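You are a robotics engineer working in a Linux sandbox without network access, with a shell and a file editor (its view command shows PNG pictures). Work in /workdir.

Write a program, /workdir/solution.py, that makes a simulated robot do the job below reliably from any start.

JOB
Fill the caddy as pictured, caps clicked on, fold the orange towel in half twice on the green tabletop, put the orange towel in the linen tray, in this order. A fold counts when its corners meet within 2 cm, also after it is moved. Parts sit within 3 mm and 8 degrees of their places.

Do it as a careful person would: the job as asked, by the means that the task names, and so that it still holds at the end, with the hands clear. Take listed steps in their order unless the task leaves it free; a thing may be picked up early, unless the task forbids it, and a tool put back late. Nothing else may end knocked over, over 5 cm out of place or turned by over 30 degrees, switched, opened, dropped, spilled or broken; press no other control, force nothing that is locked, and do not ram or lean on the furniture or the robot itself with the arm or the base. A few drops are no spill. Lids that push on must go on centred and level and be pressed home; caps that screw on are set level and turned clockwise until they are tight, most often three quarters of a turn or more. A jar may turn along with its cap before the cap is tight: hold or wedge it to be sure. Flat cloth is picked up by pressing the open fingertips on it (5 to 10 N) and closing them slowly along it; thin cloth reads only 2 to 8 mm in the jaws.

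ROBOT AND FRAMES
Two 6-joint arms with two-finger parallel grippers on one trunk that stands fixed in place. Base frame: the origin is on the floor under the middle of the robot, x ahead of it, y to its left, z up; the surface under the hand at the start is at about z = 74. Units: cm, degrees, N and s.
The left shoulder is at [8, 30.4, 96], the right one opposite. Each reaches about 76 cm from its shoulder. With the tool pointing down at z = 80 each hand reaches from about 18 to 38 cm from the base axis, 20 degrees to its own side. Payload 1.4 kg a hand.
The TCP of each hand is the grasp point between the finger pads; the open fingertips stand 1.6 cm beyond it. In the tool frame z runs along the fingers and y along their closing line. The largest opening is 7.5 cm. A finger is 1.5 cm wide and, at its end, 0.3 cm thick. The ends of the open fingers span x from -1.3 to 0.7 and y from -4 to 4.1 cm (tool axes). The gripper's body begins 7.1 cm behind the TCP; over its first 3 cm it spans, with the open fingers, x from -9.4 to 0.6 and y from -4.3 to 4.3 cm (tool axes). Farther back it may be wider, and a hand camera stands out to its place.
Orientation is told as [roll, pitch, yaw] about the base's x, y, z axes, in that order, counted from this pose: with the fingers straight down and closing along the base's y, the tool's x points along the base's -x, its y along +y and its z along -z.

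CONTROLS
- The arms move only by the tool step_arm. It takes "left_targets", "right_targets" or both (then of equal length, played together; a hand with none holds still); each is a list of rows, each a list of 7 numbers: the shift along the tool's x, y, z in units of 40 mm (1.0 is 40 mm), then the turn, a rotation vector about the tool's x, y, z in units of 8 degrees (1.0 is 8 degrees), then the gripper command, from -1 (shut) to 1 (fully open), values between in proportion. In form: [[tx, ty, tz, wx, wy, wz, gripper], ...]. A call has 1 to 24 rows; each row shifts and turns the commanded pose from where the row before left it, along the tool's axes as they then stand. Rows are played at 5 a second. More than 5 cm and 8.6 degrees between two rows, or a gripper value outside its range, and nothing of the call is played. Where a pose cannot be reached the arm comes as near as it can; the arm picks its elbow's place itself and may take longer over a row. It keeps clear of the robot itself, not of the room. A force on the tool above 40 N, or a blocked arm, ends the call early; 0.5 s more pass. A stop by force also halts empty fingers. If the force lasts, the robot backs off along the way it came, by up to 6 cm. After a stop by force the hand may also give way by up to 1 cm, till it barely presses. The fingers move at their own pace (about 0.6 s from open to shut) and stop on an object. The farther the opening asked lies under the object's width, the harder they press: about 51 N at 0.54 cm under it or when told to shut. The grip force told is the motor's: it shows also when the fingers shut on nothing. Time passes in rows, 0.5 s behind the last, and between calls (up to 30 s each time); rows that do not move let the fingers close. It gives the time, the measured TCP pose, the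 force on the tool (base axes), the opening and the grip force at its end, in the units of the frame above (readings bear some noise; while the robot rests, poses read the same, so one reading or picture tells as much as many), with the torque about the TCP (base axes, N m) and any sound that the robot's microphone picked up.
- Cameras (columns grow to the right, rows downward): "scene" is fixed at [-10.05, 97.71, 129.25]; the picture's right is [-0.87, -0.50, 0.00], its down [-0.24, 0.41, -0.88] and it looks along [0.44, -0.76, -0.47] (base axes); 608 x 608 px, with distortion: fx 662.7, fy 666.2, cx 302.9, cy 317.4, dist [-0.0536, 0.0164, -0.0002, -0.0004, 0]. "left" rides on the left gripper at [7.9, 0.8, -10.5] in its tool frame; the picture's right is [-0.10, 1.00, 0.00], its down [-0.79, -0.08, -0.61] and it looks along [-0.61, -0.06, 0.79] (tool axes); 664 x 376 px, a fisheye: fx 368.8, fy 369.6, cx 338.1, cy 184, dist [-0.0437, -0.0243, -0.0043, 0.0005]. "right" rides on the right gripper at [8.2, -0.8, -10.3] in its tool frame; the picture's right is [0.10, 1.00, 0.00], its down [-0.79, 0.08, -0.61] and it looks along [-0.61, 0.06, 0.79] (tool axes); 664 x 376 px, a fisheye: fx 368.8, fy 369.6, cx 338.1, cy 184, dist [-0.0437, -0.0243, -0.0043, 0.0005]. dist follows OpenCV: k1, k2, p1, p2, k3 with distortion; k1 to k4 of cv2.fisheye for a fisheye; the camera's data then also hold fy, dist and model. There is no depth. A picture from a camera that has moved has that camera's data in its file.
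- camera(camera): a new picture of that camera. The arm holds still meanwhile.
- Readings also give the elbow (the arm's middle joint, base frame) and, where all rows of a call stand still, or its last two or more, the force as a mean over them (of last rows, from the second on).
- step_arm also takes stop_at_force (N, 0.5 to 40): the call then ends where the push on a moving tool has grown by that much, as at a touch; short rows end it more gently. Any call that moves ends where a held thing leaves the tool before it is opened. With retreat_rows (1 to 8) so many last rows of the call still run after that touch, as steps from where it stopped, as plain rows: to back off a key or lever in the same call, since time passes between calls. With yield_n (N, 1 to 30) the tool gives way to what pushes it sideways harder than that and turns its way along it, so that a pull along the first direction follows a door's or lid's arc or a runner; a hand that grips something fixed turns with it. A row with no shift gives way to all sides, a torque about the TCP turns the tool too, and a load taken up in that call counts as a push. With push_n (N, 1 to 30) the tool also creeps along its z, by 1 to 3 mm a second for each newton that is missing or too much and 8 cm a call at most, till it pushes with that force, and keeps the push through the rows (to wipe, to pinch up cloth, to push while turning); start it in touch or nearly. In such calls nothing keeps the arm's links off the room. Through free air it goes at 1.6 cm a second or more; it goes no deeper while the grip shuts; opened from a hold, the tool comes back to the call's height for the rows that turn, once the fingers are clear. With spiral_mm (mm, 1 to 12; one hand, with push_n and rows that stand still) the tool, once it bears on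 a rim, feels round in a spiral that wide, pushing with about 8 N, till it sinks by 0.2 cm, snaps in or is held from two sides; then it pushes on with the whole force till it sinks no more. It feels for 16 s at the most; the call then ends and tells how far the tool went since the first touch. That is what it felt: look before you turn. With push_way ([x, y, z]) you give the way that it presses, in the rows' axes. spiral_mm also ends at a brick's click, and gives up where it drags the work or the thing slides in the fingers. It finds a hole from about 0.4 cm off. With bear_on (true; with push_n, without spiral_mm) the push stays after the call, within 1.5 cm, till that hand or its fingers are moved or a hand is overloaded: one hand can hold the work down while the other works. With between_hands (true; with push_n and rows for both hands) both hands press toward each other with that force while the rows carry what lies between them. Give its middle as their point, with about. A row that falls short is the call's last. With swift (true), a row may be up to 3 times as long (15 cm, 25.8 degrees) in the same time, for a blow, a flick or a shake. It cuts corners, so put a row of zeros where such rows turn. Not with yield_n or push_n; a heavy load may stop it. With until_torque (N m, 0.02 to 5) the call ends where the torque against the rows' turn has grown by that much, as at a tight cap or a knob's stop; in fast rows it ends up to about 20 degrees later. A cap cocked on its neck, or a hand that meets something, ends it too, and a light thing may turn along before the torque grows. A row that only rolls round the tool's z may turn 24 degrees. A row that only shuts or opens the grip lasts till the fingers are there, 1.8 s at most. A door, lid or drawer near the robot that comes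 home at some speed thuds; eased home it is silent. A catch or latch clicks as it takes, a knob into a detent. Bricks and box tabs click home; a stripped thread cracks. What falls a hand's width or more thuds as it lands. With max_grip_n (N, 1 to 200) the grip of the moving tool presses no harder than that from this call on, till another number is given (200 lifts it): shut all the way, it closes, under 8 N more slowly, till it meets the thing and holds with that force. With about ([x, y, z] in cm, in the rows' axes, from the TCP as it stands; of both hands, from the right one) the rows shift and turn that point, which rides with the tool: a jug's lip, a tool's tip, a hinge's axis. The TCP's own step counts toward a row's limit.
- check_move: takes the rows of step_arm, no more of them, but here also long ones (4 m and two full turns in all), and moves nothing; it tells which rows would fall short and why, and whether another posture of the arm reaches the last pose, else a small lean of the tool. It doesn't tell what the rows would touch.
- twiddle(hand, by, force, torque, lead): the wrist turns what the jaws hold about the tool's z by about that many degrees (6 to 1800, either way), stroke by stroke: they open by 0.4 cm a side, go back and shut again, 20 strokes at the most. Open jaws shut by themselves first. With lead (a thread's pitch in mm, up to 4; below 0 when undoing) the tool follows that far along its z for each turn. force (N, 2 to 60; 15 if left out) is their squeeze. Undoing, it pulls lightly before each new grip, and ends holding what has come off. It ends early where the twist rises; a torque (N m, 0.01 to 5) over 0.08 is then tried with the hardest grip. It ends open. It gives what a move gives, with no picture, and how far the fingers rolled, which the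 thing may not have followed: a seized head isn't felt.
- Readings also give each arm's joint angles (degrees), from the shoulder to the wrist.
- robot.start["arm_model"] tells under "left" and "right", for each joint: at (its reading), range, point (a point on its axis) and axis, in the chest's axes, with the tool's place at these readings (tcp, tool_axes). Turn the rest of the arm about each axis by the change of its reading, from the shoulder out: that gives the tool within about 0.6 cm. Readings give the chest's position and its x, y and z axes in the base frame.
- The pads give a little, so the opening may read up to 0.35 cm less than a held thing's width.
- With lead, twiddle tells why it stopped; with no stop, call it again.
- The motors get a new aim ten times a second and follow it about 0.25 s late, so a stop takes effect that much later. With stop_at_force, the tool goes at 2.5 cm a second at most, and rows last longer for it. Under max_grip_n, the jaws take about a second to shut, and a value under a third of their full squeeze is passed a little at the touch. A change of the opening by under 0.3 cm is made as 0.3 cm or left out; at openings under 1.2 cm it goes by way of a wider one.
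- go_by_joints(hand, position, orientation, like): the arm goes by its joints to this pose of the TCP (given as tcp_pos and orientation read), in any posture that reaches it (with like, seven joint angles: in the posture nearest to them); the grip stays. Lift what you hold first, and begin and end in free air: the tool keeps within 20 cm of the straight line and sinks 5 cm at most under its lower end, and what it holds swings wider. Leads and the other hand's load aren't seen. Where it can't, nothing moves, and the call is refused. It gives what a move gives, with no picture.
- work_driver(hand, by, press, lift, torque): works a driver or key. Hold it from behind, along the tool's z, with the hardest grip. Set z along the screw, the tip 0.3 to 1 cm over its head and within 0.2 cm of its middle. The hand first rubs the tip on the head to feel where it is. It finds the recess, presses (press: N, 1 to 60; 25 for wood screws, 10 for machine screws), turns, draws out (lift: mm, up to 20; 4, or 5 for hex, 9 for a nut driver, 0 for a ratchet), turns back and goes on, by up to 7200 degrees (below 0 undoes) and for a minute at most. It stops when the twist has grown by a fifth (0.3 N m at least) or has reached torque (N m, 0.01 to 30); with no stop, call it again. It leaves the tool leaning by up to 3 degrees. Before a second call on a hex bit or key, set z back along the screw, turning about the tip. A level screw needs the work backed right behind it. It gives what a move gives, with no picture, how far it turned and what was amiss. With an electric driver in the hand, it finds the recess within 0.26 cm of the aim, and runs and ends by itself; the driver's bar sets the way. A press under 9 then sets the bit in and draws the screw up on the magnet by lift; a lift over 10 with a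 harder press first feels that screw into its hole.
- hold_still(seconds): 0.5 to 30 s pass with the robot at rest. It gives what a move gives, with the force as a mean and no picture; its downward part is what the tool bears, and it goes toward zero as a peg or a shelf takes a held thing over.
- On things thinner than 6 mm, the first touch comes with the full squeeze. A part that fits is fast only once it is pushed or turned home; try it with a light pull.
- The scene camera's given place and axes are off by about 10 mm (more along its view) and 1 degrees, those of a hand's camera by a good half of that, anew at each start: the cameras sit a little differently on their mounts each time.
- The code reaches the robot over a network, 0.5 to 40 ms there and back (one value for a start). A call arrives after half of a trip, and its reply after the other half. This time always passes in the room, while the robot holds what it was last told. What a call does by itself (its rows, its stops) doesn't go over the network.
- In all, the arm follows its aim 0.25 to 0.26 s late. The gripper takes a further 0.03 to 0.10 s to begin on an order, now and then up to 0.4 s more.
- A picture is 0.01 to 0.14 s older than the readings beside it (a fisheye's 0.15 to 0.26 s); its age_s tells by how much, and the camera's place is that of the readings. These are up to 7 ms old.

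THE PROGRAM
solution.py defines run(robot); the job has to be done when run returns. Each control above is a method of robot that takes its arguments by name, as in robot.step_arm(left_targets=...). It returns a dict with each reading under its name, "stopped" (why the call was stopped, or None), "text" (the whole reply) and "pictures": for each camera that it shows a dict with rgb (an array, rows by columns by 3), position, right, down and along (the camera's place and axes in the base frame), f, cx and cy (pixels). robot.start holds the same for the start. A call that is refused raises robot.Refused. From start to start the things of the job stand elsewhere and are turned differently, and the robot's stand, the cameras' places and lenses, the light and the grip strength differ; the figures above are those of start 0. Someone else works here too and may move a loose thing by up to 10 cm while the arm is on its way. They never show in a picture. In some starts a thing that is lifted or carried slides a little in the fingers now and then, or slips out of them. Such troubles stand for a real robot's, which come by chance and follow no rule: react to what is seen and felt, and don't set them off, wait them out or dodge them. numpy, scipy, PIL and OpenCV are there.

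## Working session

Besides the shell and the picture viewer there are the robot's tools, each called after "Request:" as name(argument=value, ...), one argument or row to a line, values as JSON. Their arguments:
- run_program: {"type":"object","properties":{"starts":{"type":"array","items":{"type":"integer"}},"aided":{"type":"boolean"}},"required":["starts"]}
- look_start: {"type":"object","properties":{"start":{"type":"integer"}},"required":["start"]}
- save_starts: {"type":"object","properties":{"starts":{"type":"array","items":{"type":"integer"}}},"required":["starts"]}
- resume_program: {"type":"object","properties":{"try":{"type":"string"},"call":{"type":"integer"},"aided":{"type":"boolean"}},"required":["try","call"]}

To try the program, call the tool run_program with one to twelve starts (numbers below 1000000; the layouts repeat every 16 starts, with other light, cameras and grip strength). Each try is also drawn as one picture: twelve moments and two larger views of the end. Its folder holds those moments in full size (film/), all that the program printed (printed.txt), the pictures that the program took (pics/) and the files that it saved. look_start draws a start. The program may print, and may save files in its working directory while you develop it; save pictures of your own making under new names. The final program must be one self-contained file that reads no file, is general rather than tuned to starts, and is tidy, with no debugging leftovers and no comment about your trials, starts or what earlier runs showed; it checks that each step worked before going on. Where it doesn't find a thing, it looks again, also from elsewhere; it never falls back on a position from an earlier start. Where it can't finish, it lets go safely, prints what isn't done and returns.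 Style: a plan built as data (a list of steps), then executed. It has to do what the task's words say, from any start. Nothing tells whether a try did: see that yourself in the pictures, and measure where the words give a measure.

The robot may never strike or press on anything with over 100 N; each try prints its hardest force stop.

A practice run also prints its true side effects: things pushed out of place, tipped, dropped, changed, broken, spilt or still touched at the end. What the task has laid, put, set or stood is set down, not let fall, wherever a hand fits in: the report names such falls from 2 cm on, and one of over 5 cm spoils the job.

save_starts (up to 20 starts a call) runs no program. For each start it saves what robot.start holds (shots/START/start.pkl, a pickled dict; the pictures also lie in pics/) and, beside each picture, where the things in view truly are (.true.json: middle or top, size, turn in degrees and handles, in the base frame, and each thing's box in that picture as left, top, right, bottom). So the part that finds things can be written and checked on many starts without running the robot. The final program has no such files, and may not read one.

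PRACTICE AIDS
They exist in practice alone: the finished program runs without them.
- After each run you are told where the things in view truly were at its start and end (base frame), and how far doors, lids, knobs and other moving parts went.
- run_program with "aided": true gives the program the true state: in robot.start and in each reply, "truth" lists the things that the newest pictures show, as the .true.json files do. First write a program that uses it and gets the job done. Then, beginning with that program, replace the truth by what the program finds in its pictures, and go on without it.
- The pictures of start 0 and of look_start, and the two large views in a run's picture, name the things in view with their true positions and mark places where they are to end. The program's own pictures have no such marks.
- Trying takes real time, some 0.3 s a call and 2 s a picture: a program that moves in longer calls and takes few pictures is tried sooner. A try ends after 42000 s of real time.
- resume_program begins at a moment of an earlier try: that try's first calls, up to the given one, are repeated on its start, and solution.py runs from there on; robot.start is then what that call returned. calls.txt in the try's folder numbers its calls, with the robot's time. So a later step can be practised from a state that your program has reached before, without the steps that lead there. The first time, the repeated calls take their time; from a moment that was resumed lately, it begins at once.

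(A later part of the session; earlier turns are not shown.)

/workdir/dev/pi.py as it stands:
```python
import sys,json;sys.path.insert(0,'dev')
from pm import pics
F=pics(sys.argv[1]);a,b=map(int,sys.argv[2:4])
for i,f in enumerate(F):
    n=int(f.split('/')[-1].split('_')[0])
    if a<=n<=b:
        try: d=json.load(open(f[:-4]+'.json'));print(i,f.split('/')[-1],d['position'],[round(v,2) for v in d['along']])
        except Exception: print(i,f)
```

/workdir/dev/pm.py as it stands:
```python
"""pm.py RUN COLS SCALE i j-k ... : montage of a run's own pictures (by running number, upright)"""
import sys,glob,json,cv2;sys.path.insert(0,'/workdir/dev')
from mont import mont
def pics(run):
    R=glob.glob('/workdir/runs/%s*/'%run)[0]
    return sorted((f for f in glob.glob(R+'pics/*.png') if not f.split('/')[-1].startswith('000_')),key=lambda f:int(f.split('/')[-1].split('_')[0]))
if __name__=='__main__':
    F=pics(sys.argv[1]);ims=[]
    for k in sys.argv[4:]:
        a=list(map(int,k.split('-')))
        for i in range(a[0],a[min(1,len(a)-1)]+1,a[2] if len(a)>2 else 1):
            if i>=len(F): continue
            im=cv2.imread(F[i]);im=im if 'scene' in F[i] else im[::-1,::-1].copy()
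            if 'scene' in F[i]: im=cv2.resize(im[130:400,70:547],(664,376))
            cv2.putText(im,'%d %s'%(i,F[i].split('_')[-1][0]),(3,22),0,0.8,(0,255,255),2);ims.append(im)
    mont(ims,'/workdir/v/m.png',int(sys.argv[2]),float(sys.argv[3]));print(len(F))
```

```bash
cd /workdir && cat src/60_parts.py
```

```text
# ---------------------------------------------------------------- filling the caddy

SURVEY = [(36, 28, 96, 0, 0), (22, 46, 98, 0, 0), (23, 14, 98, 0, 0), (30, 40, 98, 0, 80), (30, 22, 98, 0, -70),
          (40, 50, 96, -10, 0), (42, 8, 96, -10, 0), (28, 22, 98, 0, 95), (24, 54, 98, 5, 35), (26, 4, 96, 0, -30)]
PARK = {"left": (30, 44, 99, -10, 0), "right": (28, -42, 99, -10, 0)}
LIFT, LOW_LIFT = 3.0, 1.2
PECKS = [0, -0.1, 0.1, 0, -0.22, 0.22, 0]

# The toe's way in: how far it is drawn past its place, how far it dips under the rim, and the share of the lean.
TOE_FIRST = [(-0.38, 0.1, 1), (-0.33, 0.4, 1), (-0.1, 0.45, 1), (0.13, 0.48, 1), (0.33, 0.5, 1),
             (0.33, 0.55, 0.75), (0.28, 0.62, 0.5), (0.22, 0.7, 0.25), (0.15, 0.82, 0)]

# A seat: what goes in, onto what and where, how it is taken, how far below the rim it ends, the point of its
# bottom that goes in first, the lean (degrees about x and y) that makes that point the lowest, the way it is
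# then drawn against the wall, and whether it clicks.
Seat = namedtuple("Seat", "thing base at grip depth toe lean draw clicks", defaults=((0, 0, 0),) * 3 + (False,))


def station(x, y, z, pitch, yaw):
    return pose((x, y, z), tool_axes(0, pitch, yaw))


def park(rig, arm):
    """Take a hand out of the way, and aim it afresh, since its aim drifts over many rows."""
    place = station(*PARK[arm.name])
    if arm.adrift or arm.opening < WIDEST or norm(difference(arm.pose(), place)[:3]) > 2:
        rig.travel(arm, place, 93.0, WIDEST)
        arm.adrift = True
        rig.settle(arm)


def clicked(sounds):
    return "snap" in sounds or "click" in sounds


class Filler:
    """Takes the loose parts with the left hand and seats them."""

    def __init__(self, rig, scene):
        self.rig, self.scene, self.arm = rig, scene, rig.left
        self.seat = self.thing = self.base = self.hold = self.home = self.holder_was = None

    def begin(self):
        park(self.rig, self.rig.right)
        self.survey()

    def finish(self):
        for arm in self.rig.arms:
            park(self.rig, arm)

    def look(self, wanted=None):
        view = self.scene.look(self.arm)
        for thing in self.scene.held_by(self.arm):
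            if not self.is_holding():
                raise Trouble(f"the {thing.name} has left the fingers")
            self.scene.measure_held(view, thing)
        return self.scene.update(view, wanted)

    def is_holding(self):
        return max(0.07, self.hold.width - 0.6) < self.arm.width < self.hold.width + 0.14

    def survey(self, wanted=None, least=3):
        """Look over the table from one place after another, and closely at each hint, until the things are found."""
        scene, arm = self.scene, self.arm
        places = [station(*place) for place in SURVEY if arm.reaches(station(*place))]
        for count in range(24):
            missing = [thing for thing in wanted or scene.things.values() if not thing.found and thing is not scene.tray]
            if count >= least and not missing:
                return
            if count == max(least, 1):
                scene.glance()
            hinted = [thing.holder or thing for thing in missing if (thing.holder or thing).hints]
            if count >= least and hinted and count % 3 < 2:
                spot = hinted[0].hints.pop(0)
                hinted[0].hints = [other for other in hinted[0].hints if norm((other - spot)[:2]) > 3]
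                try:
                    place = vantage(scene, arm, vec(*spot[:2], TABLE_Z + hinted[0].height / 2), CRUISE + 2, -15)
                except Trouble:
                    continue
            elif places:
                place = places.pop(0)
            else:
                continue
            self.rig.travel(arm, place, 93.0, WIDEST)
            self.look()

    def fill(self, seat):
        """Seat a part, starting over when it was moved, has slipped or does not go in."""
        self.seat, self.thing, self.base = seat, self.scene.things[seat.thing], self.scene.things[seat.base]
        if self.base is not self.scene.caddy and not self.base.seated:
            raise Trouble(f"the {self.base.name} is not in its place")
        tried, staged = [], False
        for _ in range(12):
            self.survey([self.thing, self.base], 0)
            if not (self.thing.found and self.base.found):
                raise Trouble(f"the {self.thing.name} is not to be found")
            try:
                rim = seat.depth * UP
                ways_in = [pose(rim + 3 * UP), self.leant(rim + UP, 1), self.leant(rim - 0.5 * UP, 1)]
                hold = choose_hold(self.scene, self.arm, self.thing, seat.grip, self.base,
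                                   self.base.pose() @ pose(seat.at), ways_in, tried)
                if hold is None or (hold.cost > 3.0 and not staged):
                    staged = True
                    self.stage(tried)
                    continue
                self.take(hold, tried)
                self.bring()
                self.insert()
                fast = seat.clicks and self.press()
                self.release(self.base, pose(seat.at))
                self.check(fast)
                return
            except Trouble as trouble:
                print(f"{self.thing.name}: {trouble}")
                self.recover()
        raise Trouble(f"the {self.thing.name} would not go into its place")

    def stage(self, tried):
        """Move a thing that no one grip can take to its seat to where it is easier to get at."""
        spots = free_spots(self.scene, self.thing)[::3]
        self.carry([on_table(*spot[:2], yaw) for spot, yaw in zip(spots, (0, 30, -30, 60, -60, 0))], tried)

    def carry(self, places, tried, lift=LIFT):
        """Set the thing down at one of some places, if possible one with a clear way to it, and return that place."""
        holds = [choose_hold(self.scene, self.arm, self.thing, self.seat.grip, self.scene.caddy, place, [pose(4 * UP)], tried)
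                 for place in places]
        ways = [(hold, place) for hold, place in zip(holds, places) if hold]
        if not ways:
            raise Trouble("the hand has no room to take it")
        clear = ((hold, place) for hold, place in ways if self.low_way(self.thing.pose() @ hold.pick, place @ hold.place))
        hold, place = next(clear, ways[0])
        self.take(hold, tried, lift)
        self.home = None, None, place @ pose(R=self.upright())
        self.set_down()
        tried.clear()
        return place

    def low_way(self, start, end):
        """A clear way for the hand and the thing, low over the table: straight, or round the caddy's front. Or None."""
        room, height = self.scene.room(self.thing), end[2, 3] + LOW_LIFT
        start, end = (shifted(T, max(0.0, height - T[2, 3]) * UP) for T in (start, end))
        for ahead in range(52, 26, -3):
            bends = [start, *(shifted(T, (min(0.0, ahead - T[0, 3]), 0, 0)) for T in (start, end)), end]
            way = [blend(a, b, share) for a, b in zip(bends, bends[1:]) for share in np.linspace(0, 1, 1 + steps_between(a, b, 1.5))]
            gaps = room(np.array(way)[:, :3, 3])
            if (gaps.min() > np.clip(min(gaps[0], gaps[-1]) - 0.3, 2.7, 3.8) and self.arm.reaches(*way, margin=1.0)
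                    and all(clearance(self.scene, T, 4.0, (self.thing,)) > 1.0 for T in way)):
                return way
        return None

    def shift_holder(self, places):
        """Stand the coin's holder at one of some places, and see that it is there."""
        self.seat, self.thing, self.base = ASIDE, self.scene.things[ASIDE.thing], self.scene.caddy
        tried = []
        for _ in range(6):
            self.survey([self.thing], 0)
            if not self.thing.found:
                break
            try:
                goal = self.carry(places, tried, LOW_LIFT)[:3, 3]
                self.rig.travel(self.arm, vantage(self.scene, self.arm, goal, CRUISE - 2), CRUISE - 2, WIDEST)
                if self.spots(self.thing) and norm(self.thing.pose()[:3, 3] - goal) < 2:
                    return
            except Trouble as trouble:
                print(f"{self.thing.name}: {trouble}")
                self.recover()
        raise Trouble(f"the {self.thing.name} could not be moved")

    def make_room(self, needed):
        """Stand the coin's holder aside if it is near some points of the table."""
        holder = self.scene.things[ASIDE.thing]
        if self.scene.things["coin"].holder is not holder:
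            holder.shape = holder.rough = EMPTY_HOLDER
        self.survey([holder], 0)
        if holder.found and np.linalg.norm(needed - holder.pose()[:3, 3], axis=1).min() < 7:
            self.holder_was = holder.pose() if self.holder_was is None else self.holder_was
            self.shift_holder(out_of_the_way(self.scene, holder, needed))

    def put_back(self):
        if self.holder_was is not None:
            park(self.rig, self.rig.right)
            self.shift_holder([self.holder_was])

    def take(self, hold, tried, lift=LIFT):
        """Close in on the thing, looking at each stage, grip it and lift it."""
        rig, scene, arm, thing, grip = self.rig, self.scene, self.arm, self.thing, self.seat.grip
        self.hold = hold
        planned = thing.pose()
        tried.append((planned @ hold.pick)[:3, :3])
        _, pitch, yaw = tool_angles(tried[-1])
        rig.travel(arm, vantage(scene, arm, apply(planned, (0, 0, thing.height / 2)), CRUISE, pitch, yaw), CRUISE, WIDEST)
        for stage, rise in enumerate((thing.height - grip.height + 2.2, 0.0, 0.0)):
            if not self.spots(thing) and (not thing.found or (stage == 0 and len(tried) < 3)):
                raise Trouble("it does not show where it was")
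            drift = difference(thing.pose(), planned)
            if norm(drift[:3]) > 1.2 or norm(drift[3:]) > 0.2:
                tried.clear()
                raise Trouble("it has been moved")
            target = shifted(thing.pose() @ hold.pick, rise * UP)
            if stage == 0:
                rig.travel(arm, target, CRUISE, hold.opening)
            elif stage == 1:
                rig.move(arm, target, 1.0, rest=2)
            else:
                rig.trim(arm, target, within=0.12)
                rig.trim(arm, target, within=0.3)
        rig.set_jaws([arm], 0.0, rest=5, max_grip_n=grip.force)
        note("took", arm.width, vec(*hold.gaps, hold.cost), tool_angles(arm.pose()[:3, :3]), tool_angles((self.base.pose() @ hold.place)[:3, :3]), apply(inverse(arm.pose()), thing.pose()[:3, 3]) - inverse(hold.pick)[:3, 3])
        if not self.is_holding():
            if thing.holder is None:
                scene.forget(thing, thing.spot.copy(), 0.4, 4.0)
            raise Trouble("the fingers missed it")
        self.home = thing.holder, thing.offset, thing.pose()
        offset = inverse(arm.pose()) @ thing.pose()
        if thing.period:
            across = max((sign * axis for axis in offset[:3, :2].T for sign in (1, -1)), key=lambda axis: axis[1])
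            offset = nudged(offset, np.r_[0, 0, 0, cross(across, vec(0, 1, 0))])
        offset[1, 3] -= apply(offset, (0, 0, grip.height))[1]
        thing.put_on(arm, offset)
        rig.move(arm, shifted(arm.pose(), lift * UP), 1.0, rest=2)
        self.look()

    def spots(self, thing):
        """Look, and tell whether the thing showed."""
        if thing.holder is None or thing.holder.name == "coin holder":
            return (thing.holder or thing) in self.look(thing.holder or thing)
        view = self.scene.look(self.arm)
        unmasked = view.copy()
        self.scene.update(view)
        unmasked.pose = view.pose
        return self.scene.measure_seated(unmasked, thing)

    def carrying_level(self):
        return max(CRUISE, CRUISE - 2.5 + self.arm.pose()[2, 3] - self.thing.pose()[2, 3])

    def leant(self, shift, leaning):
        """The thing's pose in its seat's frame, for a shift of its toe and a share of its lean."""
        return pose(vec(*self.seat.toe) + shift, rot(np.radians(self.seat.lean) * leaning)) @ pose(-vec(*self.seat.toe))

    def upright(self):
        """How the thing will be turned in its seat."""
        R = (self.hold.place @ inverse(self.hold.pick))[:3, :3]
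        return R if self.thing.name == "coin" else turn_z(bearing(R[:, 0]))

    def hand_for(self, shift, leaning=0.0):
        seated = self.base.pose() @ pose(self.seat.at) @ self.leant(shift, leaning) @ pose(R=self.upright())
        return seated @ inverse(self.thing.offset)

    def foot(self):
        """Where the thing is, from its seat."""
        return apply(inverse(self.base.pose()), self.thing.pose()[:3, 3]) - self.seat.at

    def lower(self, shift, leaning=0.0, step=0.4, rest=0):
        self.rig.creep(self.arm, self.hand_for(shift, leaning), self.thing.offset[:3, 3], step, rest=rest)

    def bring(self):
        over = self.rig.raised(self.arm, self.hand_for((0, 0, self.seat.depth + 3.0)), TABLE_Z)
        self.rig.travel(self.arm, over, self.carrying_level())
        self.look(self.scene.caddy)

    def insert(self):
        """Lower the thing into its seat. It goes in toe first, is drawn against the wall and stood up.

        Where it meets the rim, lift it, look again and try a little aside. A touch from below turns the wrist
        forward, so what is not drawn in is offered a little short.
        """
        arm, rim, way = self.arm, self.seat.depth * UP, vec(*self.seat.draw)
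        probe, short = max(-0.1, self.seat.depth - 1.5) * UP, 0.0 if way.any() else -0.2
        for peck in PECKS:
            aside = vec(short, peck, 0)
            start = aside - 0.38 * way + rim
            self.lower(start + UP, 1, 0.7, rest=2)
            self.look()
            self.lower(start + 0.35 * UP, 1)
            if way.any():
                poses = [self.hand_for(aside + slide * way + rim - dip * UP, lean) for slide, dip, lean in TOE_FIRST]
                self.rig.play({arm: arm.along(poses + [self.hand_for(aside + 0.08 * way + probe)])}, rest=2)
            else:
                self.rig.trim(arm, self.hand_for(start + 0.15 * UP), self.thing.offset[:3, 3], 0.16)
                self.lower(aside + probe, step=0.3, rest=2)
            self.look()
            x, y, z = self.foot()
            note("peck", aside, "seen", self.foot(), round(tilt_of(self.thing.pose()), 1), arm.force)
            sunk, tilt = self.seat.depth - z, tilt_of(self.thing.pose() @ pose(R=self.upright().T))
            if abs(y) < 0.4 and (sunk > 0.9 or (sunk > 0.42 and abs(x) < 0.48 and tilt < 4)):
                if probe[2] > 0:
                    self.lower(vec(x, y, -0.1))
                return
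            short = float(np.clip(short - 0.15 * np.sign(x) * (abs(x) > 0.45), -0.5, 0.2))
            self.lower(aside + rim + 1.8 * UP, step=0.8)
        raise Trouble("it does not go in")

    def press(self):
        """Press straight down, harder and harder. Returns whether it clicked."""
        rig, arm = self.rig, self.arm
        rig.heard, rest = "", arm.here
        rig.set_jaws([arm], 0.0, max_grip_n=45)
        try:
            for push in (8, 14, 20, 25, 30, 34):
                rig.play({arm: [rest] * 2}, push=-push * UP, rest=2)
                note("press", push, self.foot(), arm.force, rig.heard)
                if clicked(rig.heard):
                    break
            rig.play({arm: [rest] * 3})
        except Stopped as stop:
            print(f"{self.thing.name}: {stop}")
        return clicked(rig.heard)

    def release(self, holder, offset):
        self.thing.put_on(holder, offset)
        self.rig.set_jaws([self.arm], min(WIDEST, self.arm.width + 0.7), rest=3)
        self.rig.rise(self.arm, max(CRUISE, self.arm.pose()[2, 3] + 5))

    def check(self, fast):
        """See that the thing sits in its place. One that lies on the rim stays known as it lies there."""
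        thing = self.thing
        middle = apply(thing.pose(), (0, 0, thing.height / 2))
        for pitch, yaw in ((-15, 0), (-10, -45), (-10, 45)):
            self.rig.travel(self.arm, vantage(self.scene, self.arm, middle, CRUISE, pitch, yaw), CRUISE, WIDEST)
            if self.spots(thing):
                x, y, z = self.foot()
                note("check", self.foot(), round(tilt_of(thing.pose()), 1), thing.offset[:3, 0], fast)
                astray = math.hypot(x, y) > 0.35 + 0.3 * self.seat.depth or z > 0.2 + 0.23 * self.seat.depth
                if not fast and (astray or tilt_of(thing.pose()) > 6):
                    raise Trouble("it sits askew")
                break
        else:
            if not fast:
                raise Trouble("it does not show in its place")
        if self.seat.clicks and not fast:
            raise Trouble("it has not clicked")
        thing.put_on(self.base, pose(self.seat.at), seated=True)

    def set_down(self):
        """Put what the hand holds where it is at home."""
        rig, arm, thing = self.rig, self.arm, self.thing
        holder, offset, place = self.home
        try:
            goal = place @ inverse(thing.offset)
            way = self.low_way(arm.pose(), goal)
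            if way and not arm.adrift:
                rig.play({arm: arm.along(way)}, rest=2)
            else:
                rig.travel(arm, shifted(goal, 4 * UP), self.carrying_level())
            self.scene.measure_held(self.scene.look(arm), thing)
            rig.move(arm, shifted(place @ inverse(thing.offset), -0.15 * UP), 0.5, rest=1)
        except Trouble as trouble:
            print(f"{thing.name}: {trouble}")
        if holder is None:
            self.scene.forget(thing, (*thing.pose()[:2, 3], bearing(thing.pose()[:3, 0])), 0.4, 4.0)
        self.release(holder, offset)

    def recover(self):
        """Leave the hand empty and high. What it still holds is set down where it came from."""
        rig, arm, thing = self.rig, self.arm, self.thing
        if self.scene.held_by(arm) and self.is_holding():
            self.set_down()
            return
        if self.scene.held_by(arm):
            thing.lose()
        rig.set_jaws([arm], max(arm.width, self.hold.opening) if self.hold else WIDEST)
        rig.rise(arm, CRUISE)


BOTTLE_GRIP = Grip(6.6, PAD, {None: 3.8}, 20, 1.2, -10)
CAP_GRIP = Grip(1.3, PAD, {None: 2.7}, 25, 1.0, -10)
ASIDE = Seat("coin holder", None, None, Grip(0.85, PAD, {0: HOLDER_FOOT}, 20, 2.0, -5), 0.0)
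SEATS = [*(Seat(f"{name} bottle", "caddy", (*at, FLOOR), BOTTLE_GRIP, 2.57, (-1.89, 0, 0), (0, -9, 0), (-1, 0, 0))
           for name, at in RINGS.items()),
         *(Seat(f"{name} cap", f"{name} bottle", (0, 0, COLLAR), CAP_GRIP, 1.16, (-0.95, 0, 0), (0, -9, 0), (1, 0, 0), True)
           for name in RINGS),
         Seat("soap", "caddy", (*SOAP_DISH, FLOOR), Grip(2.3, PAD, {0: 5.0, 90: 3.5}, 15, 1.0, -28, -25), 0.87,
              (-1.7, 2.5, 0), (-8, -12.5, 0), (-1, 0.7, 0)),
         Seat("brush", "caddy", (*BRUSH_DISH, FLOOR), Grip(2.3, PAD, {0: 6.4, 90: 2.4}, 15, 1.0, -28, -25), 0.87,
              (-1.2, 3.2, 0), (-6.3, -17, 0), (-1, 0.7, 0)),
         Seat("mug", "caddy", (*MUG_RING, FLOOR), Grip(5.6, PAD, {None: 4.85}, 12, 1.2, -20), 1.57,
              (-2.15, 0, 0), (0, -7, 0), (-1, 0, 0)),
         Seat("coin", "caddy", (*SLOT, FLOOR + 1.3), Grip(0.0, PAD + (0.4, 0, 1.05), {0: 0.2}, 15, 1.0, -15), 1.22)]
```

```bash
cd /workdir && cat src/50_reach.py
```

```text
# ---------------------------------------------------------------- room for the hand

CRUISE = 90.0


@functools.lru_cache(maxsize=32)
def finger_points(opening):
    points = []
    for z in np.arange(1.65, -6.5, -0.8):
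        back = np.interp(-z, (-1.65, 0.62, 2.9, 4.9, 5.6), (-0.75, -2.55, -4.7, -7.7, -9.6))
        thickness = np.interp(-z, (-1.65, 0.62, 3.0, 6.0), (0.3, 0.7, 1.6, 2.4))
        for x in np.linspace(back, 0.55, 2 + int(0.55 - back)):
            outer = opening / 2 + np.interp(x, (back, 0.55), (0.3 + 0.25 * thickness, thickness))
            points += [(x, side * y, z) for side in (1, -1) for y in (opening / 2, outer)]
    return np.array(points)


def clearance(scene, T, opening, between=()):
    """How near the hand at T comes to anything but the table. The fingers may touch what is between them."""
    body = apply(T, HAND_BODY)
    points = np.vstack([body, apply(T, finger_points(round(opening, 1)))])
    gaps = [from_trunk(points) - 0.5, body[:, 2].min() - TABLE_Z - 0.8]
    if scene.caddy.found:
        local = apply(inverse(scene.caddy.pose()), points)
        gaps.append(np.maximum(0.8 * (7.5 + 0.73 * local[:, 2] - local[:, 0]), -34 - local[:, 1]).min())
    for thing in scene.things.values():
        if thing.found and not isinstance(thing.holder, Arm):
            local = apply(inverse(thing.pose()), body if thing in between else points)
            local = local[np.linalg.norm(local, axis=1) < 18]
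            low = 2.1 if thing is scene.caddy else 0.0
            gaps += [piece.gap(local).min() for piece in thing.shape if len(local) and piece.high[2] > low]
    return min(gaps)


def bulk(arm, q):
    """Balls that make up an arm at these joint angles: their middles and radii."""
    T, joints, _ = arm.kin.chain(q)
    hand = apply(T, np.vstack([HAND_BODY, finger_points(5.0)[::4]]))
    links = np.vstack([np.linspace(joints[i], joints[i + 1], count) for i, count in ((2, 9), (3, 3), (4, 3))])
    return np.vstack([hand, links]), np.r_[np.zeros(len(hand)), np.full(len(links), 4.5)]


def apart(arm, T, other, q=None):
    """How far an arm with its hand at T keeps from the other arm."""
    joints = arm.joints_for(T)
    if joints is None:
        return -math.inf
    (mine, sizes), (theirs, their_sizes) = bulk(arm, joints), bulk(other, other.here if q is None else q)
    return (cdist(mine, theirs) - sizes[:, None] - their_sizes).min()


def facing(arm, point):
    """The hand's most natural yaw at a point."""
    return float(np.clip(0.6 * bearing(point - arm.kin.points[0]), -45, 45))


def in_line_of_sight(scene, eye, point):
    """Whether neither the robot nor a tall thing stands between an eye and a point."""
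    rays = unit(point + np.array([(0, 0, 0), (0, 0, TABLE_Z - point[2])]) - eye)
    solids = [(piece, np.eye(4)) for piece in FURNITURE]
    solids += [(piece, thing.pose()) for thing in scene.things.values() if thing.found and thing.height > 5
               and not isinstance(thing.holder, Arm) and norm((thing.pose()[:3, 3] - point)[:2]) > 2 for piece in thing.shape[:3]]
    return all(piece.entry(apply(inverse(T), eye), rays @ T[:3, :3]).min() > norm(point - eye) for piece, T in solids)


def vantage(scene, arm, point, height, pitch=-5.0, yaw=None):
    """A free pose, with the TCP at a height, from which the hand's camera has a point well in view."""
    yaw = facing(arm, point) if yaw is None else yaw
    choices = itertools.product((0, 15, -15, 30, -30, 50, -50, 75, -75, 100, -100), (0, 10, -10, -20, 20), (25, 18, 32), (0, 4))
    hidden = []
    for turn, lean, angle, rise in sorted(choices, key=lambda c: abs(c[0]) + 1.5 * abs(c[1]) + 2 * abs(c[2] - 25) + 6 * c[3]):
        R = tool_axes(0, pitch + lean, yaw + turn)
        eye, ray = R @ arm.mount[:3, 3], R @ vec(-math.sin(math.radians(angle)), 0, math.cos(math.radians(angle)))
        if ray[2] < -0.3:
            T = pose(point - eye - ray * (point[2] - eye[2] - height - rise) / ray[2], R)
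            clear = in_line_of_sight(scene, T[:3, 3] + eye, point)
            if (clear or not hidden) and clearance(scene, T, WIDEST) > 1.5 and arm.reaches(T):
                if clear:
                    return T
                hidden.append(T)
    if not hidden:
        raise Trouble(f"the {arm.name} hand finds no place to look at {point.round()} from")
    return hidden[0]


# A grip: the height of the point taken on the thing, that point in the tool's frame, the jaws' width for each
# turn of the hand against the thing (None: any turn), the squeeze, the room beside the fingers, the best pitch,
# and the steepest pitch at which a thing held by its ends goes in well.
Grip = namedtuple("Grip", "height point widths force room pitch steepest", defaults=(90,))

# A hold: the hand's poses in the frames of the thing and of its seat, and the jaws' width on it and before.
Hold = namedtuple("Hold", "pick place width opening gaps cost")


def comfort(gap):
    return float(np.interp(gap, (-1, 0, 0.5, 1.5), (-6, -2, -0.4, 0)))


def choose_hold(scene, arm, thing, grip, base, seat, ways_in, shunned=()):
    """How to take a thing and seat it upright, with the most room for the hand at both ends and the fingers off the towel.

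    ways_in are the poses, in the seat's frame, that the thing passes on its way there. A thing may square up
    to jaws that are rolled against it, so its seat has to be within reach without the roll as well.
    """
    thin, lying, off_towel = thing.name == "coin", thing.pose(), scene.off_towel()
    between = (thing, thing.holder, None if base is scene.caddy else base)

    def best(at, turn, roll, pitch, opening, tried=()):
        ranked, upright = [], bearing(at[:3, 0])
        for yaw in range(-120, 121, 10) if turn is None else [wrap(upright + turn)]:
            R = tool_axes(roll, pitch, yaw)
            T = pose(apply(at, (0, 0, grip.height)) - R @ grip.point, R)
            gap = clearance(scene, T, opening, between)
            repeats = sum(math.degrees(norm(rotvec(R @ other.T))) < 14 for other in tried)
            hidden = at is lying and not in_line_of_sight(scene, apply(T, arm.mount[:3, 3]) + 3 * UP, at[:3, 3] + UP)
            snag = max(0.0, 3 - off_towel(apply(T, finger_points(round(opening, 1))[:40])).min()) if at is lying else 0.0
            cost = abs(wrap(yaw - facing(arm, at[:3, 3]))) / 150 + 0.8 * repeats + 0.5 * (hidden + snag) - comfort(gap)
            ranked.append((cost, gap, T))
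        for cost, gap, T in sorted(ranked, key=lambda entry: entry[0]):
            passed = [shifted(T, 5 * UP)] if at is lying else [at @ way @ inverse(at) @ T for way in ways_in]
            if gap > -0.6 and arm.reaches(T, *passed, margin=3.0):
                least = min(gap, clearance(scene, passed[-1], opening, between))
                return cost + comfort(gap) - comfort(least), least, inverse(at) @ T
        return math.inf, None, None

    def cheapest(entries):
        return min(entries, key=lambda entry: entry[0])

    def taken(turns, width, roll, pitches):
        entries = []
        for room, turn, pitch in itertools.product((grip.room, 0.55 * grip.room), turns, pitches):
            opening = min(WIDEST, width + 2 * room)
            cost, gap, T = best(lying, turn, roll, pitch, opening, shunned)
            entries.append((cost + 0.6 * (grip.room - room) + abs(pitch - grip.pitch) / 120, gap, T, opening))
        return cheapest(entries)

    options, pitches = [], range(30, -51, -5)
    any_way = taken((0, 180), grip.widths[0], 0, pitches) if thin else None
    for (turn, width), pitch in itertools.product(grip.widths.items(), pitches):
        turns = [None] if turn is None else [turn, turn + 180]
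        level = {way: best(seat, way, 0, pitch, width + 0.5) for way in turns}
        for roll in (0, 3, -3, 6, -6) if thin else (0, 8, -8) if turn else (0,):
            cost, gap, place = cheapest(best(seat, way, roll, pitch, width + 0.5) if roll and level[way][0] < math.inf
                                        else level[way] for way in turns)
            if place is not None:
                pick = any_way or taken(turns, width, roll, [pitch])
                cost += pick[0] + abs(pitch - grip.pitch) / 120 + abs(roll) / (12 if thin else 30)
                cost += 0.3 if turn else 2.0 * (pitch > grip.steepest)
                options.append((cost, Hold(pick[2], place, width, pick[3], (pick[1], gap), cost)))
    cost, hold = min(options, key=lambda entry: entry[0], default=(math.inf, None))
    return hold if cost < math.inf else None


def free_spots(scene, thing):
    """Places on the table that are easy to reach, the clearest first."""
    others = np.array([other.pose()[:3, 3] for other in scene.things.values() if other.found and other is not thing])
    others = np.vstack([others, apply(scene.caddy.pose(), lattice((-6, 6), (-11, 11), (0, 0), 4))])
    spots = lattice((30, 42), (10, 50), (TABLE_Z, TABLE_Z), 2.0)
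    room = np.linalg.norm((spots[:, None] - others)[..., :2], axis=2).min(axis=1)
    worth = np.minimum(room, 11) - 0.1 * np.linalg.norm(spots - thing.pose()[:3, 3], axis=1)
    return [spots[i] for i in np.argsort(-worth) if scene.may_lie_at(spots[i] + (-3, 3, 0))]
```

```bash
cd /workdir && grep -h "left the tool" runs/*/printed.txt | sed 's/: stopped.*//' | sort | uniq -c; grep -l "left the tool" runs/*/printed.txt | tr '\n' ' '; echo; python3 dev/pi.py 096_start119 0 75 | cut -c1-60 | tail -22; sed -n 28,62p runs/096_start119/calls.txt | tr '\n' ';'
```

```text
      1 TROUBLE stopped in row 6 (left hand): the held thing left the tool; the commanded pose is now the measured one
      1 blue bottle
      3 brush
      7 coin holder
      2 green bottle
      2 pink bottle
      1 pink cap
      6 soap
      2 spread the towel
runs/016_start19/printed.txt runs/026_start19/printed.txt runs/070_start37/printed.txt runs/072_start45/printed.txt runs/073_start50/printed.txt runs/081_start64/printed.txt runs/086_start67/printed.txt runs/087_start68/printed.txt runs/088_start72/printed.txt runs/089_start76/printed.txt runs/090_start69/printed.txt runs/090_start71/printed.txt runs/091_start88/printed.txt runs/092_start80/printed.txt runs/092_start82/printed.txt runs/093_start95/printed.txt runs/095_start113/printed.txt runs/096_start119/printed.txt runs/096_start120/printed.txt 
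0 007_left.png [28.26, 28.67, 106.53] [0.61, -0.07, -0.79]
1 010_left.png [14.11, 46.88, 108.21] [0.62, -0.05, -0.78]
2 012_left.png [15.37, 14.99, 108.09] [0.61, -0.11, -0.79]
3 015_left.png [19.76, 35.61, 97.8] [0.81, 0.07, -0.58]
4 017_left.png [19.94, 38.11, 92.88] [0.9, -0.04, -0.44]
5 019_left.png [19.88, 37.78, 87.24] [0.9, -0.02, -0.44]
6 026_left.png [20.01, 37.19, 90.1] [0.9, 0.02, -0.43]
7 029_left.png [51.8, 34.89, 93.52] [0.89, -0.08, -0.45]
8 031_left.png [49.54, 34.65, 89.62] [0.94, -0.07, -0.33]
9 035_left.png [51.42, 34.86, 88.99] [0.89, -0.08, -0.44]
10 041_left.png [44.18, 34.23, 97.82] [0.81, -0.08, -0.58]
11 043_left.png [18.44, 39.73, 95.94] [0.87, 0.23, -0.43]
12 046_left.png [21.93, 42.02, 93.01] [0.87, 0.23, -0.44]
13 048_left.png [21.9, 41.91, 87.25] [0.87, 0.23, -0.44]
14 054_left.png [22.01, 41.84, 90.25] [0.87, 0.24, -0.43]
15 060_left.png [20.55, 40.57, 99.65] [0.8, 0.14, -0.59]
16 061_scene.png [28.22, 96.25, 114.74] [0.13, -0.93, -0.35]
17 063_left.png [28.48, 29.17, 105.96] [0.63, -0.09, -0.77]
18 066_left.png [14.23, 47.31, 108.09] [0.63, -0.07, -0.78]
19 068_left.png [15.41, 15.02, 107.85] [0.62, -0.1, -0.78]
20 071_left.png [27.66, 32.96, 108.12] [0.21, 0.59, -0.78]
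21 075_left.png [28.53, 29.83, 108.16] [0.15, -0.6, -0.78]
28 44.8 s camera;29 46.2 s step_arm;30 47.7 s step_arm;31 49.1 s step_arm;32 50.6 s step_arm;33 50.7 s camera;34 55.5 s step_arm;35 55.5 s camera;36 57.8 s step_arm;37 57.8 s camera;38 60.4 s step_arm;39 60.4 s camera;40 61.5 s step_arm;41 62.2 s step_arm;42 65.2 s step_arm;43 66.7 s step_arm;44 66.8 s camera;45 69.3 s step_arm;46 70.7 s step_arm;47 71.4 s go_by_joints;48 73.2 s step_arm;49 73.2 s camera;50 73.6 s camera;51 75.9 s step_arm;52 75.9 s camera;53 78.8 s step_arm;54 78.8 s camera;55 82.0 s step_arm;56 82.0 s camera;57 86.0 s step_arm;58 86.0 s camera;59 91.7 s step_arm;60 92.6 s step_arm;61 92.7 s camera;62 96.2 s step_arm;
```

```bash
cd /workdir && sed -n 66,310p src/30_vision.py
```

```text
        return self.centre + self.focal * local[..., :2] * (spread / radius)[..., None]

    def rays(self, pixels):
        flat = (np.asarray(pixels, float) - self.centre) / self.focal
        spread = np.maximum(np.linalg.norm(flat, axis=-1), 1e-9)
        k, guess = self.dist, spread
        for _ in range(12):
            a = guess * guess
            grown = 1 + a * (k[0] + a * (k[1] + (a * (k[2] + a * k[3]) if self.fisheye else 0)))
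            guess = np.minimum(spread / grown, 1.25)
        angle = guess if self.fisheye else np.arctan(guess)
        local = np.concatenate([flat * (np.sin(angle) / spread)[..., None], np.cos(angle)[..., None]], axis=-1)
        return local @ self.pose[:3, :3].T

    def on_level(self, pixels, z):
        rays = self.rays(pixels)
        return self.eye + rays * ((z - self.eye[2]) / np.minimum(rays[..., 2], -1e-3))[..., None]

    def inside(self, pixels, border=0):
        u, v = pixels[..., 0], pixels[..., 1]
        within_lens = np.linalg.norm((pixels - self.centre) / self.focal, axis=-1) < 0.93
        return (u >= border) & (v >= border) & (u <= self.width - 1 - border) & (v <= self.height - 1 - border) & within_lens

    def labels_at(self, pixels):
        u = np.clip(np.rint(pixels[..., 0]), 0, self.width - 1).astype(int)
        v = np.clip(np.rint(pixels[..., 1]), 0, self.height - 1).astype(int)
        return np.where(self.inside(pixels), self.labels[v, u], UNSEEN)

    def cover(self, shape, T, grow=0):
        """The pixels that a shape takes up."""
        mask = np.zeros((self.height, self.width), np.uint8)
        for piece in shape:
            pixels = self.project(apply(T, piece.points))
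            if self.inside(pixels, -30).any():
                cv2.fillConvexPoly(mask, cv2.convexHull(np.rint(pixels).astype(np.int32)), 1)
        kernel = np.ones((2 * abs(grow) + 1,) * 2, np.uint8)
        return (cv2.dilate if grow > 0 else cv2.erode)(mask, kernel) > 0

    def facing(self, solids):
        """The pixels whose rays meet large solids that stand in the base frame."""
        grid = np.stack(np.meshgrid(np.arange(2, self.width, 4), np.arange(2, self.height, 4)), axis=-1)
        met = np.any([np.isfinite(solid.entry(self.eye, self.rays(grid).reshape(-1, 3))) for solid in solids], axis=0)
        return cv2.resize(met.reshape(grid.shape[:2]).astype(np.uint8), (self.width, self.height)) > 0

    def showing(self, colours, labels=None):
        return (colours >> (self.labels if labels is None else labels).astype(int)) & 1 > 0

    def sample(self, image, pixels):
        pixels = pixels.astype(np.float32)
        return cv2.remap(image, pixels[..., 0], pixels[..., 1], cv2.INTER_LINEAR, borderMode=cv2.BORDER_REPLICATE)

    def find_edges(self, pixels, normals, colours, reach, against_dark):
        """Along each normal, how far off the nearest place lies where the wanted colour ends (nan: none)."""
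        offsets = np.arange(-reach - 4, reach + 4.01, 0.5)
        lines = pixels[:, None] + offsets[None, :, None] * normals[:, None]
        labels = self.labels_at(lines)
        own = self.showing(colours[:, None], labels).astype(int)
        unknown = (labels == UNSEEN) | ((labels == DARK) & (own == 0) & (not against_dark))
        middle = np.arange(8, len(offsets) - 8)
        before = sum(own[:, middle - k] for k in (0, 1, 3, 5))
        after = sum(own[:, middle + k] | unknown[:, middle + k] for k in (3, 5, 7))
        ends = (before == 4) & (own[:, middle + 1] == 0) & (after == 0)
        nearest = middle[np.argmin(np.where(ends, np.abs(offsets[middle]), 1e3), axis=1)]
        window = np.arange(-6, 7)
        profile = self.sample(self.rgb, lines)[np.arange(len(pixels))[:, None], nearest[:, None] + window]
        change = profile[:, -2:].mean(axis=1) - profile[:, :2].mean(axis=1)
        slope = np.einsum("nkc,nc->nk", profile[:, 2:] - profile[:, :-2], unit(change))
        weight = np.maximum(slope - 0.4 * slope.max(axis=1, keepdims=True), 0)
        found = offsets[nearest] + 0.5 * (weight @ window[1:-1]) / np.maximum(weight.sum(axis=1), 1e-6)
        found[~ends.any(axis=1) | (np.linalg.norm(change, axis=1) < 12)] = np.nan
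        return found, ~unknown[:, len(offsets) // 2 + np.arange(-6, 7, 3)].any(axis=1)


# ---------------------------------------------------------------- shapes and their outlines

class Piece:
    """A convex solid whose outline shows in the given colours."""

    def __init__(self, corners, colours, spacing=0.3, is_round=False):
        self.corners, self.is_round = np.asarray(corners, float), is_round
        self.low, self.high = self.corners.min(axis=0), self.corners.max(axis=0)
        self.colours = sum(1 << colour for colour in colours)
        hull = ConvexHull(self.corners)
        self.planes = np.unique(hull.equations.round(6), axis=0)
        self.middle = self.corners.mean(axis=0)
        self.radius = np.linalg.norm(self.corners - self.middle, axis=1).max()
        rows = []
        for face, (triangle, neighbours) in enumerate(zip(hull.simplices, hull.neighbors)):
            for k, other in enumerate(neighbours):
                first, second = hull.equations[face, :3], hull.equations[other, :3]
                if other > face and first @ second < 0.9999:
                    a, b = self.corners[np.delete(triangle, k)]
                    count = max(1, round(norm(b - a) / spacing))
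                    rows += [(a + (b - a) * (i + 0.5) / count, unit(b - a), first, second) for i in range(count)]
        self.points, self.tangents, self.first, self.second = np.array(rows).transpose(1, 0, 2)

    def painted(self, *colours):
        piece = copy.copy(self)
        piece.colours = sum(1 << colour for colour in colours)
        return piece

    def moved(self, shift):
        piece = copy.copy(self)
        for name in ("corners", "points", "middle", "low", "high"):
            setattr(piece, name, getattr(self, name) + shift)
        piece.planes = np.column_stack([self.planes[:, :3], self.planes[:, 3] - self.planes[:, :3] @ shift])
        return piece

    def entry(self, eye, rays):
        """Distance at which each ray enters the solid (inf: it misses), in the solid's frame."""
        gap = -(self.planes[:, :3] @ eye + self.planes[:, 3])
        rate = rays @ self.planes[:, :3].T
        reach = gap / np.where(np.abs(rate) < 1e-9, 1e-9, rate)
        enter = np.where(rate < 0, reach, -np.inf).max(axis=1)
        leave = np.where(rate >= 0, reach, np.inf).min(axis=1)
        return np.where((enter < leave) & (leave > 0), enter, np.inf)

    def gap(self, points):
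        """Distance of points from the upright column that holds the solid (below 0: inside)."""
        aside, half = np.abs(points - (self.low + self.high) / 2)[:, :2], (self.high - self.low)[:2] / 2
        over = np.linalg.norm(aside, axis=1, keepdims=True) - half[0] if self.is_round else aside - half
        over = np.column_stack([over, points[:, 2] - self.high[2]])
        return np.linalg.norm(np.maximum(over, 0), axis=1) + np.minimum(over.max(axis=1), 0)


def turned(profile, colours, at=(0, 0), sides=36):
    """A solid of revolution from (radius, height) pairs."""
    angles = np.arange(sides) * 2 * np.pi / sides
    corners = [(at[0] + r * math.cos(a), at[1] + r * math.sin(a), z) for r, z in profile for a in angles]
    return Piece(corners, colours, is_round=True)


def block(size, low, colours, at=(0, 0), rounding=0.0, spacing=0.3):
    signs = np.array([(x, y, z) for x in (-1, 1) for y in (-1, 1) for z in (-1, 1)], float)
    bulge = unit(np.array([(x, y, z) for x in range(3) for y in range(3) for z in range(3) if max(x, y, z) == 2], float))
    corners = (np.array(size) / 2 - rounding + rounding * (bulge if rounding else bulge[:1]))[None] * signs[:, None]
    return Piece(corners.reshape(-1, 3) + (at[0], at[1], low + size[2] / 2), colours, spacing)


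def outline(view, shape, T, others=(), whole=False):
    """The visible outline of a shape at pose T: points, their pixels, outward normals and colours."""
    eye = apply(inverse(T), view.eye)
    solids = [(piece, T) for piece in shape] + [(piece, place) for pieces, place in others for piece in pieces]
    found = []
    for piece in shape:
        if not piece.colours:
            continue
        sight = piece.points - eye
        rim = (np.einsum("ij,ij->i", piece.first, sight) < 0) != (np.einsum("ij,ij->i", piece.second, sight) < 0)
        out = unit(np.cross(piece.tangents[rim], sight[rim]))
        out *= np.sign(np.einsum("ij,ij->i", out, (piece.first + piece.second)[rim]))[:, None]
        points, out, along = apply(T, piece.points[rim]), out @ T[:3, :3].T, piece.tangents[rim] @ T[:3, :3].T
        depth = np.linalg.norm(points - view.eye, axis=1)
        rays = unit(points + out * (2.0 * depth / view.focal[0])[:, None] - view.eye)
        clear = np.ones(len(points), bool)
        for solid, place in solids:
            to_middle = apply(place, solid.middle) - view.eye
            near = np.linalg.norm(np.cross(rays, to_middle), axis=1) < solid.radius
            if solid is not piece and near.any():
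                hit = solid.entry(apply(inverse(place), view.eye), rays[near] @ place[:3, :3])
                clear[near] &= np.isinf(hit) if solid.colours & piece.colours or not solid.colours else hit > depth[near] - 0.4
        found.append((points[clear], out[clear], along[clear], np.full(clear.sum(), piece.colours)))
    points, out, along, colours = (np.concatenate(column) for column in zip(*found))
    pixels = view.project(points)
    normals = unit(view.project(points + 0.01 * along) - pixels)[:, ::-1] * (1, -1)
    normals *= np.sign(np.einsum("ij,ij->i", normals, view.project(points + 0.01 * out) - pixels))[:, None]
    shown = view.inside(pixels, 3) | whole
    return points[shown], pixels[shown], normals[shown], colours[shown]


class Fit:
    """A shape's pose as a picture shows it, with how much of the outline bears it out."""

    def __init__(self, T, information=None, matched=0, share=0.0):
        self.pose, self.matched, self.share = T, matched, share
        self.information = np.zeros((6, 6)) if information is None else information

    def good(self, matched=20, share=0.55):
        return self.matched >= matched and self.share >= share


def stiffness(shift, turn):
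    """The weight of a prior from its spreads: cm along, and degrees about, the base's axes."""
    return np.diag(1 / np.r_[np.broadcast_to(shift, 3), np.radians(np.broadcast_to(turn, 3))] ** 2)


def fit_outline(view, shape, start, prior, others=(), reach=12, against_dark=False, centre=None):
    """Move a shape from its start pose until its outline lies on the picture's colour edges."""
    T, centre = start, start if centre is None else centre
    fit = Fit(start)
    for span in [reach, reach] + [s for s in (24, 12, 6, 6) if s < reach] + [3, 3]:
        points, pixels, normals, colours = outline(view, shape, T, others)
        if len(points) < 6:
            return Fit(start)
        off, visible = view.find_edges(pixels, normals, colours, span, against_dark)
        seen = np.isfinite(off)
        if seen.sum() < 6:
            return Fit(start)
        points, pixels, normals, off = points[seen], pixels[seen], normals[seen], off[seen]
        rate = np.stack([np.einsum("ij,ij->i", view.project(points + 0.01 * axis) - pixels, normals) for axis in np.eye(3)], 1) / 0.01
        J = np.hstack([rate, np.cross(points - T[:3, 3], rate)])
        step, pull = np.zeros(6), prior @ difference(centre, T)
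        for width in (span / 2, span / 3, span / 5, span / 5):
            weight = 1 / (1 + ((off - J @ step) / width) ** 2) ** 2 / max(width, 0.8) ** 2
            information = J.T @ (J * weight[:, None])
            step = np.linalg.solve(information + prior, J.T @ (weight * off) + pull)
        T = nudged(T, step)
        matched = int((np.abs(off - J @ step) < 1.3).sum())
        fit = Fit(T, information, matched, matched / max(matched, visible.sum(), 1))
    return fit


def on_table(x, y, yaw=0.0):
    return pose((x, y, TABLE_Z), turn_z(yaw))


def search(view, shape, centre, reach, yaws, slack=0.3):
    """Places on the table, as x, y and yaw, where the picture shows a shape's outline, best first."""
    axis = np.arange(-reach, reach + 0.01, 1.3 * slack)
    grid = np.stack(np.meshgrid(axis + centre[0], axis + centre[1], [TABLE_Z]), axis=-1).reshape(-1, 3)
    key = shape[-1]
    away = cv2.distanceTransform((~view.showing(key.colours)).astype(np.uint8), cv2.DIST_L2, 3)
    pixels, scales = view.project(grid + key.middle), view.focal[0] / np.linalg.norm(grid - view.eye, axis=1)
    near = view.sample(away, pixels.reshape(len(axis), -1, 2)).ravel() < 0.35 * key.radius * scales
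    seeds = near & view.inside(pixels) & (scales > 5)
    grid, scales = grid[seeds], scales[seeds]
    cells = np.unique(grid[:, :2] // 6, axis=0, return_inverse=True)[1].ravel()
    found = []
    for cell in np.unique(cells):
        places, scale = grid[cells == cell], scales[cells == cell].mean()
        middle = places.mean(axis=0)
        for yaw in yaws:
            points, _, normals, colours = outline(view, shape, pose(middle, turn_z(yaw)), whole=True)
            some = slice(None, None, 1 + len(points) // 48)
            pixels = view.project(points[some] + (places - middle)[:, None])
            inner, outer = (view.labels_at(pixels + sign * max(slack * scale, 2.0) * normals[some]) for sign in (-1, 1))
            seen = (inner != UNSEEN) & (outer != UNSEEN)
            borne = seen & view.showing(colours[some], inner) & ~view.showing(colours[some], outer)
            scores = borne.sum(axis=1) / np.maximum(seen.sum(axis=1), 0.7 * seen.shape[1] + 1e-6)
            found.append((scores.max(), vec(*places[scores.argmax(), :2], yaw)))
    best = []
    for score, spot in sorted(found, key=lambda entry: -entry[0]):
        if score > 0.42 and all(norm((spot - other)[:2]) > 1.5 for other in best):
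            best.append(spot)
    return best[:4]
```

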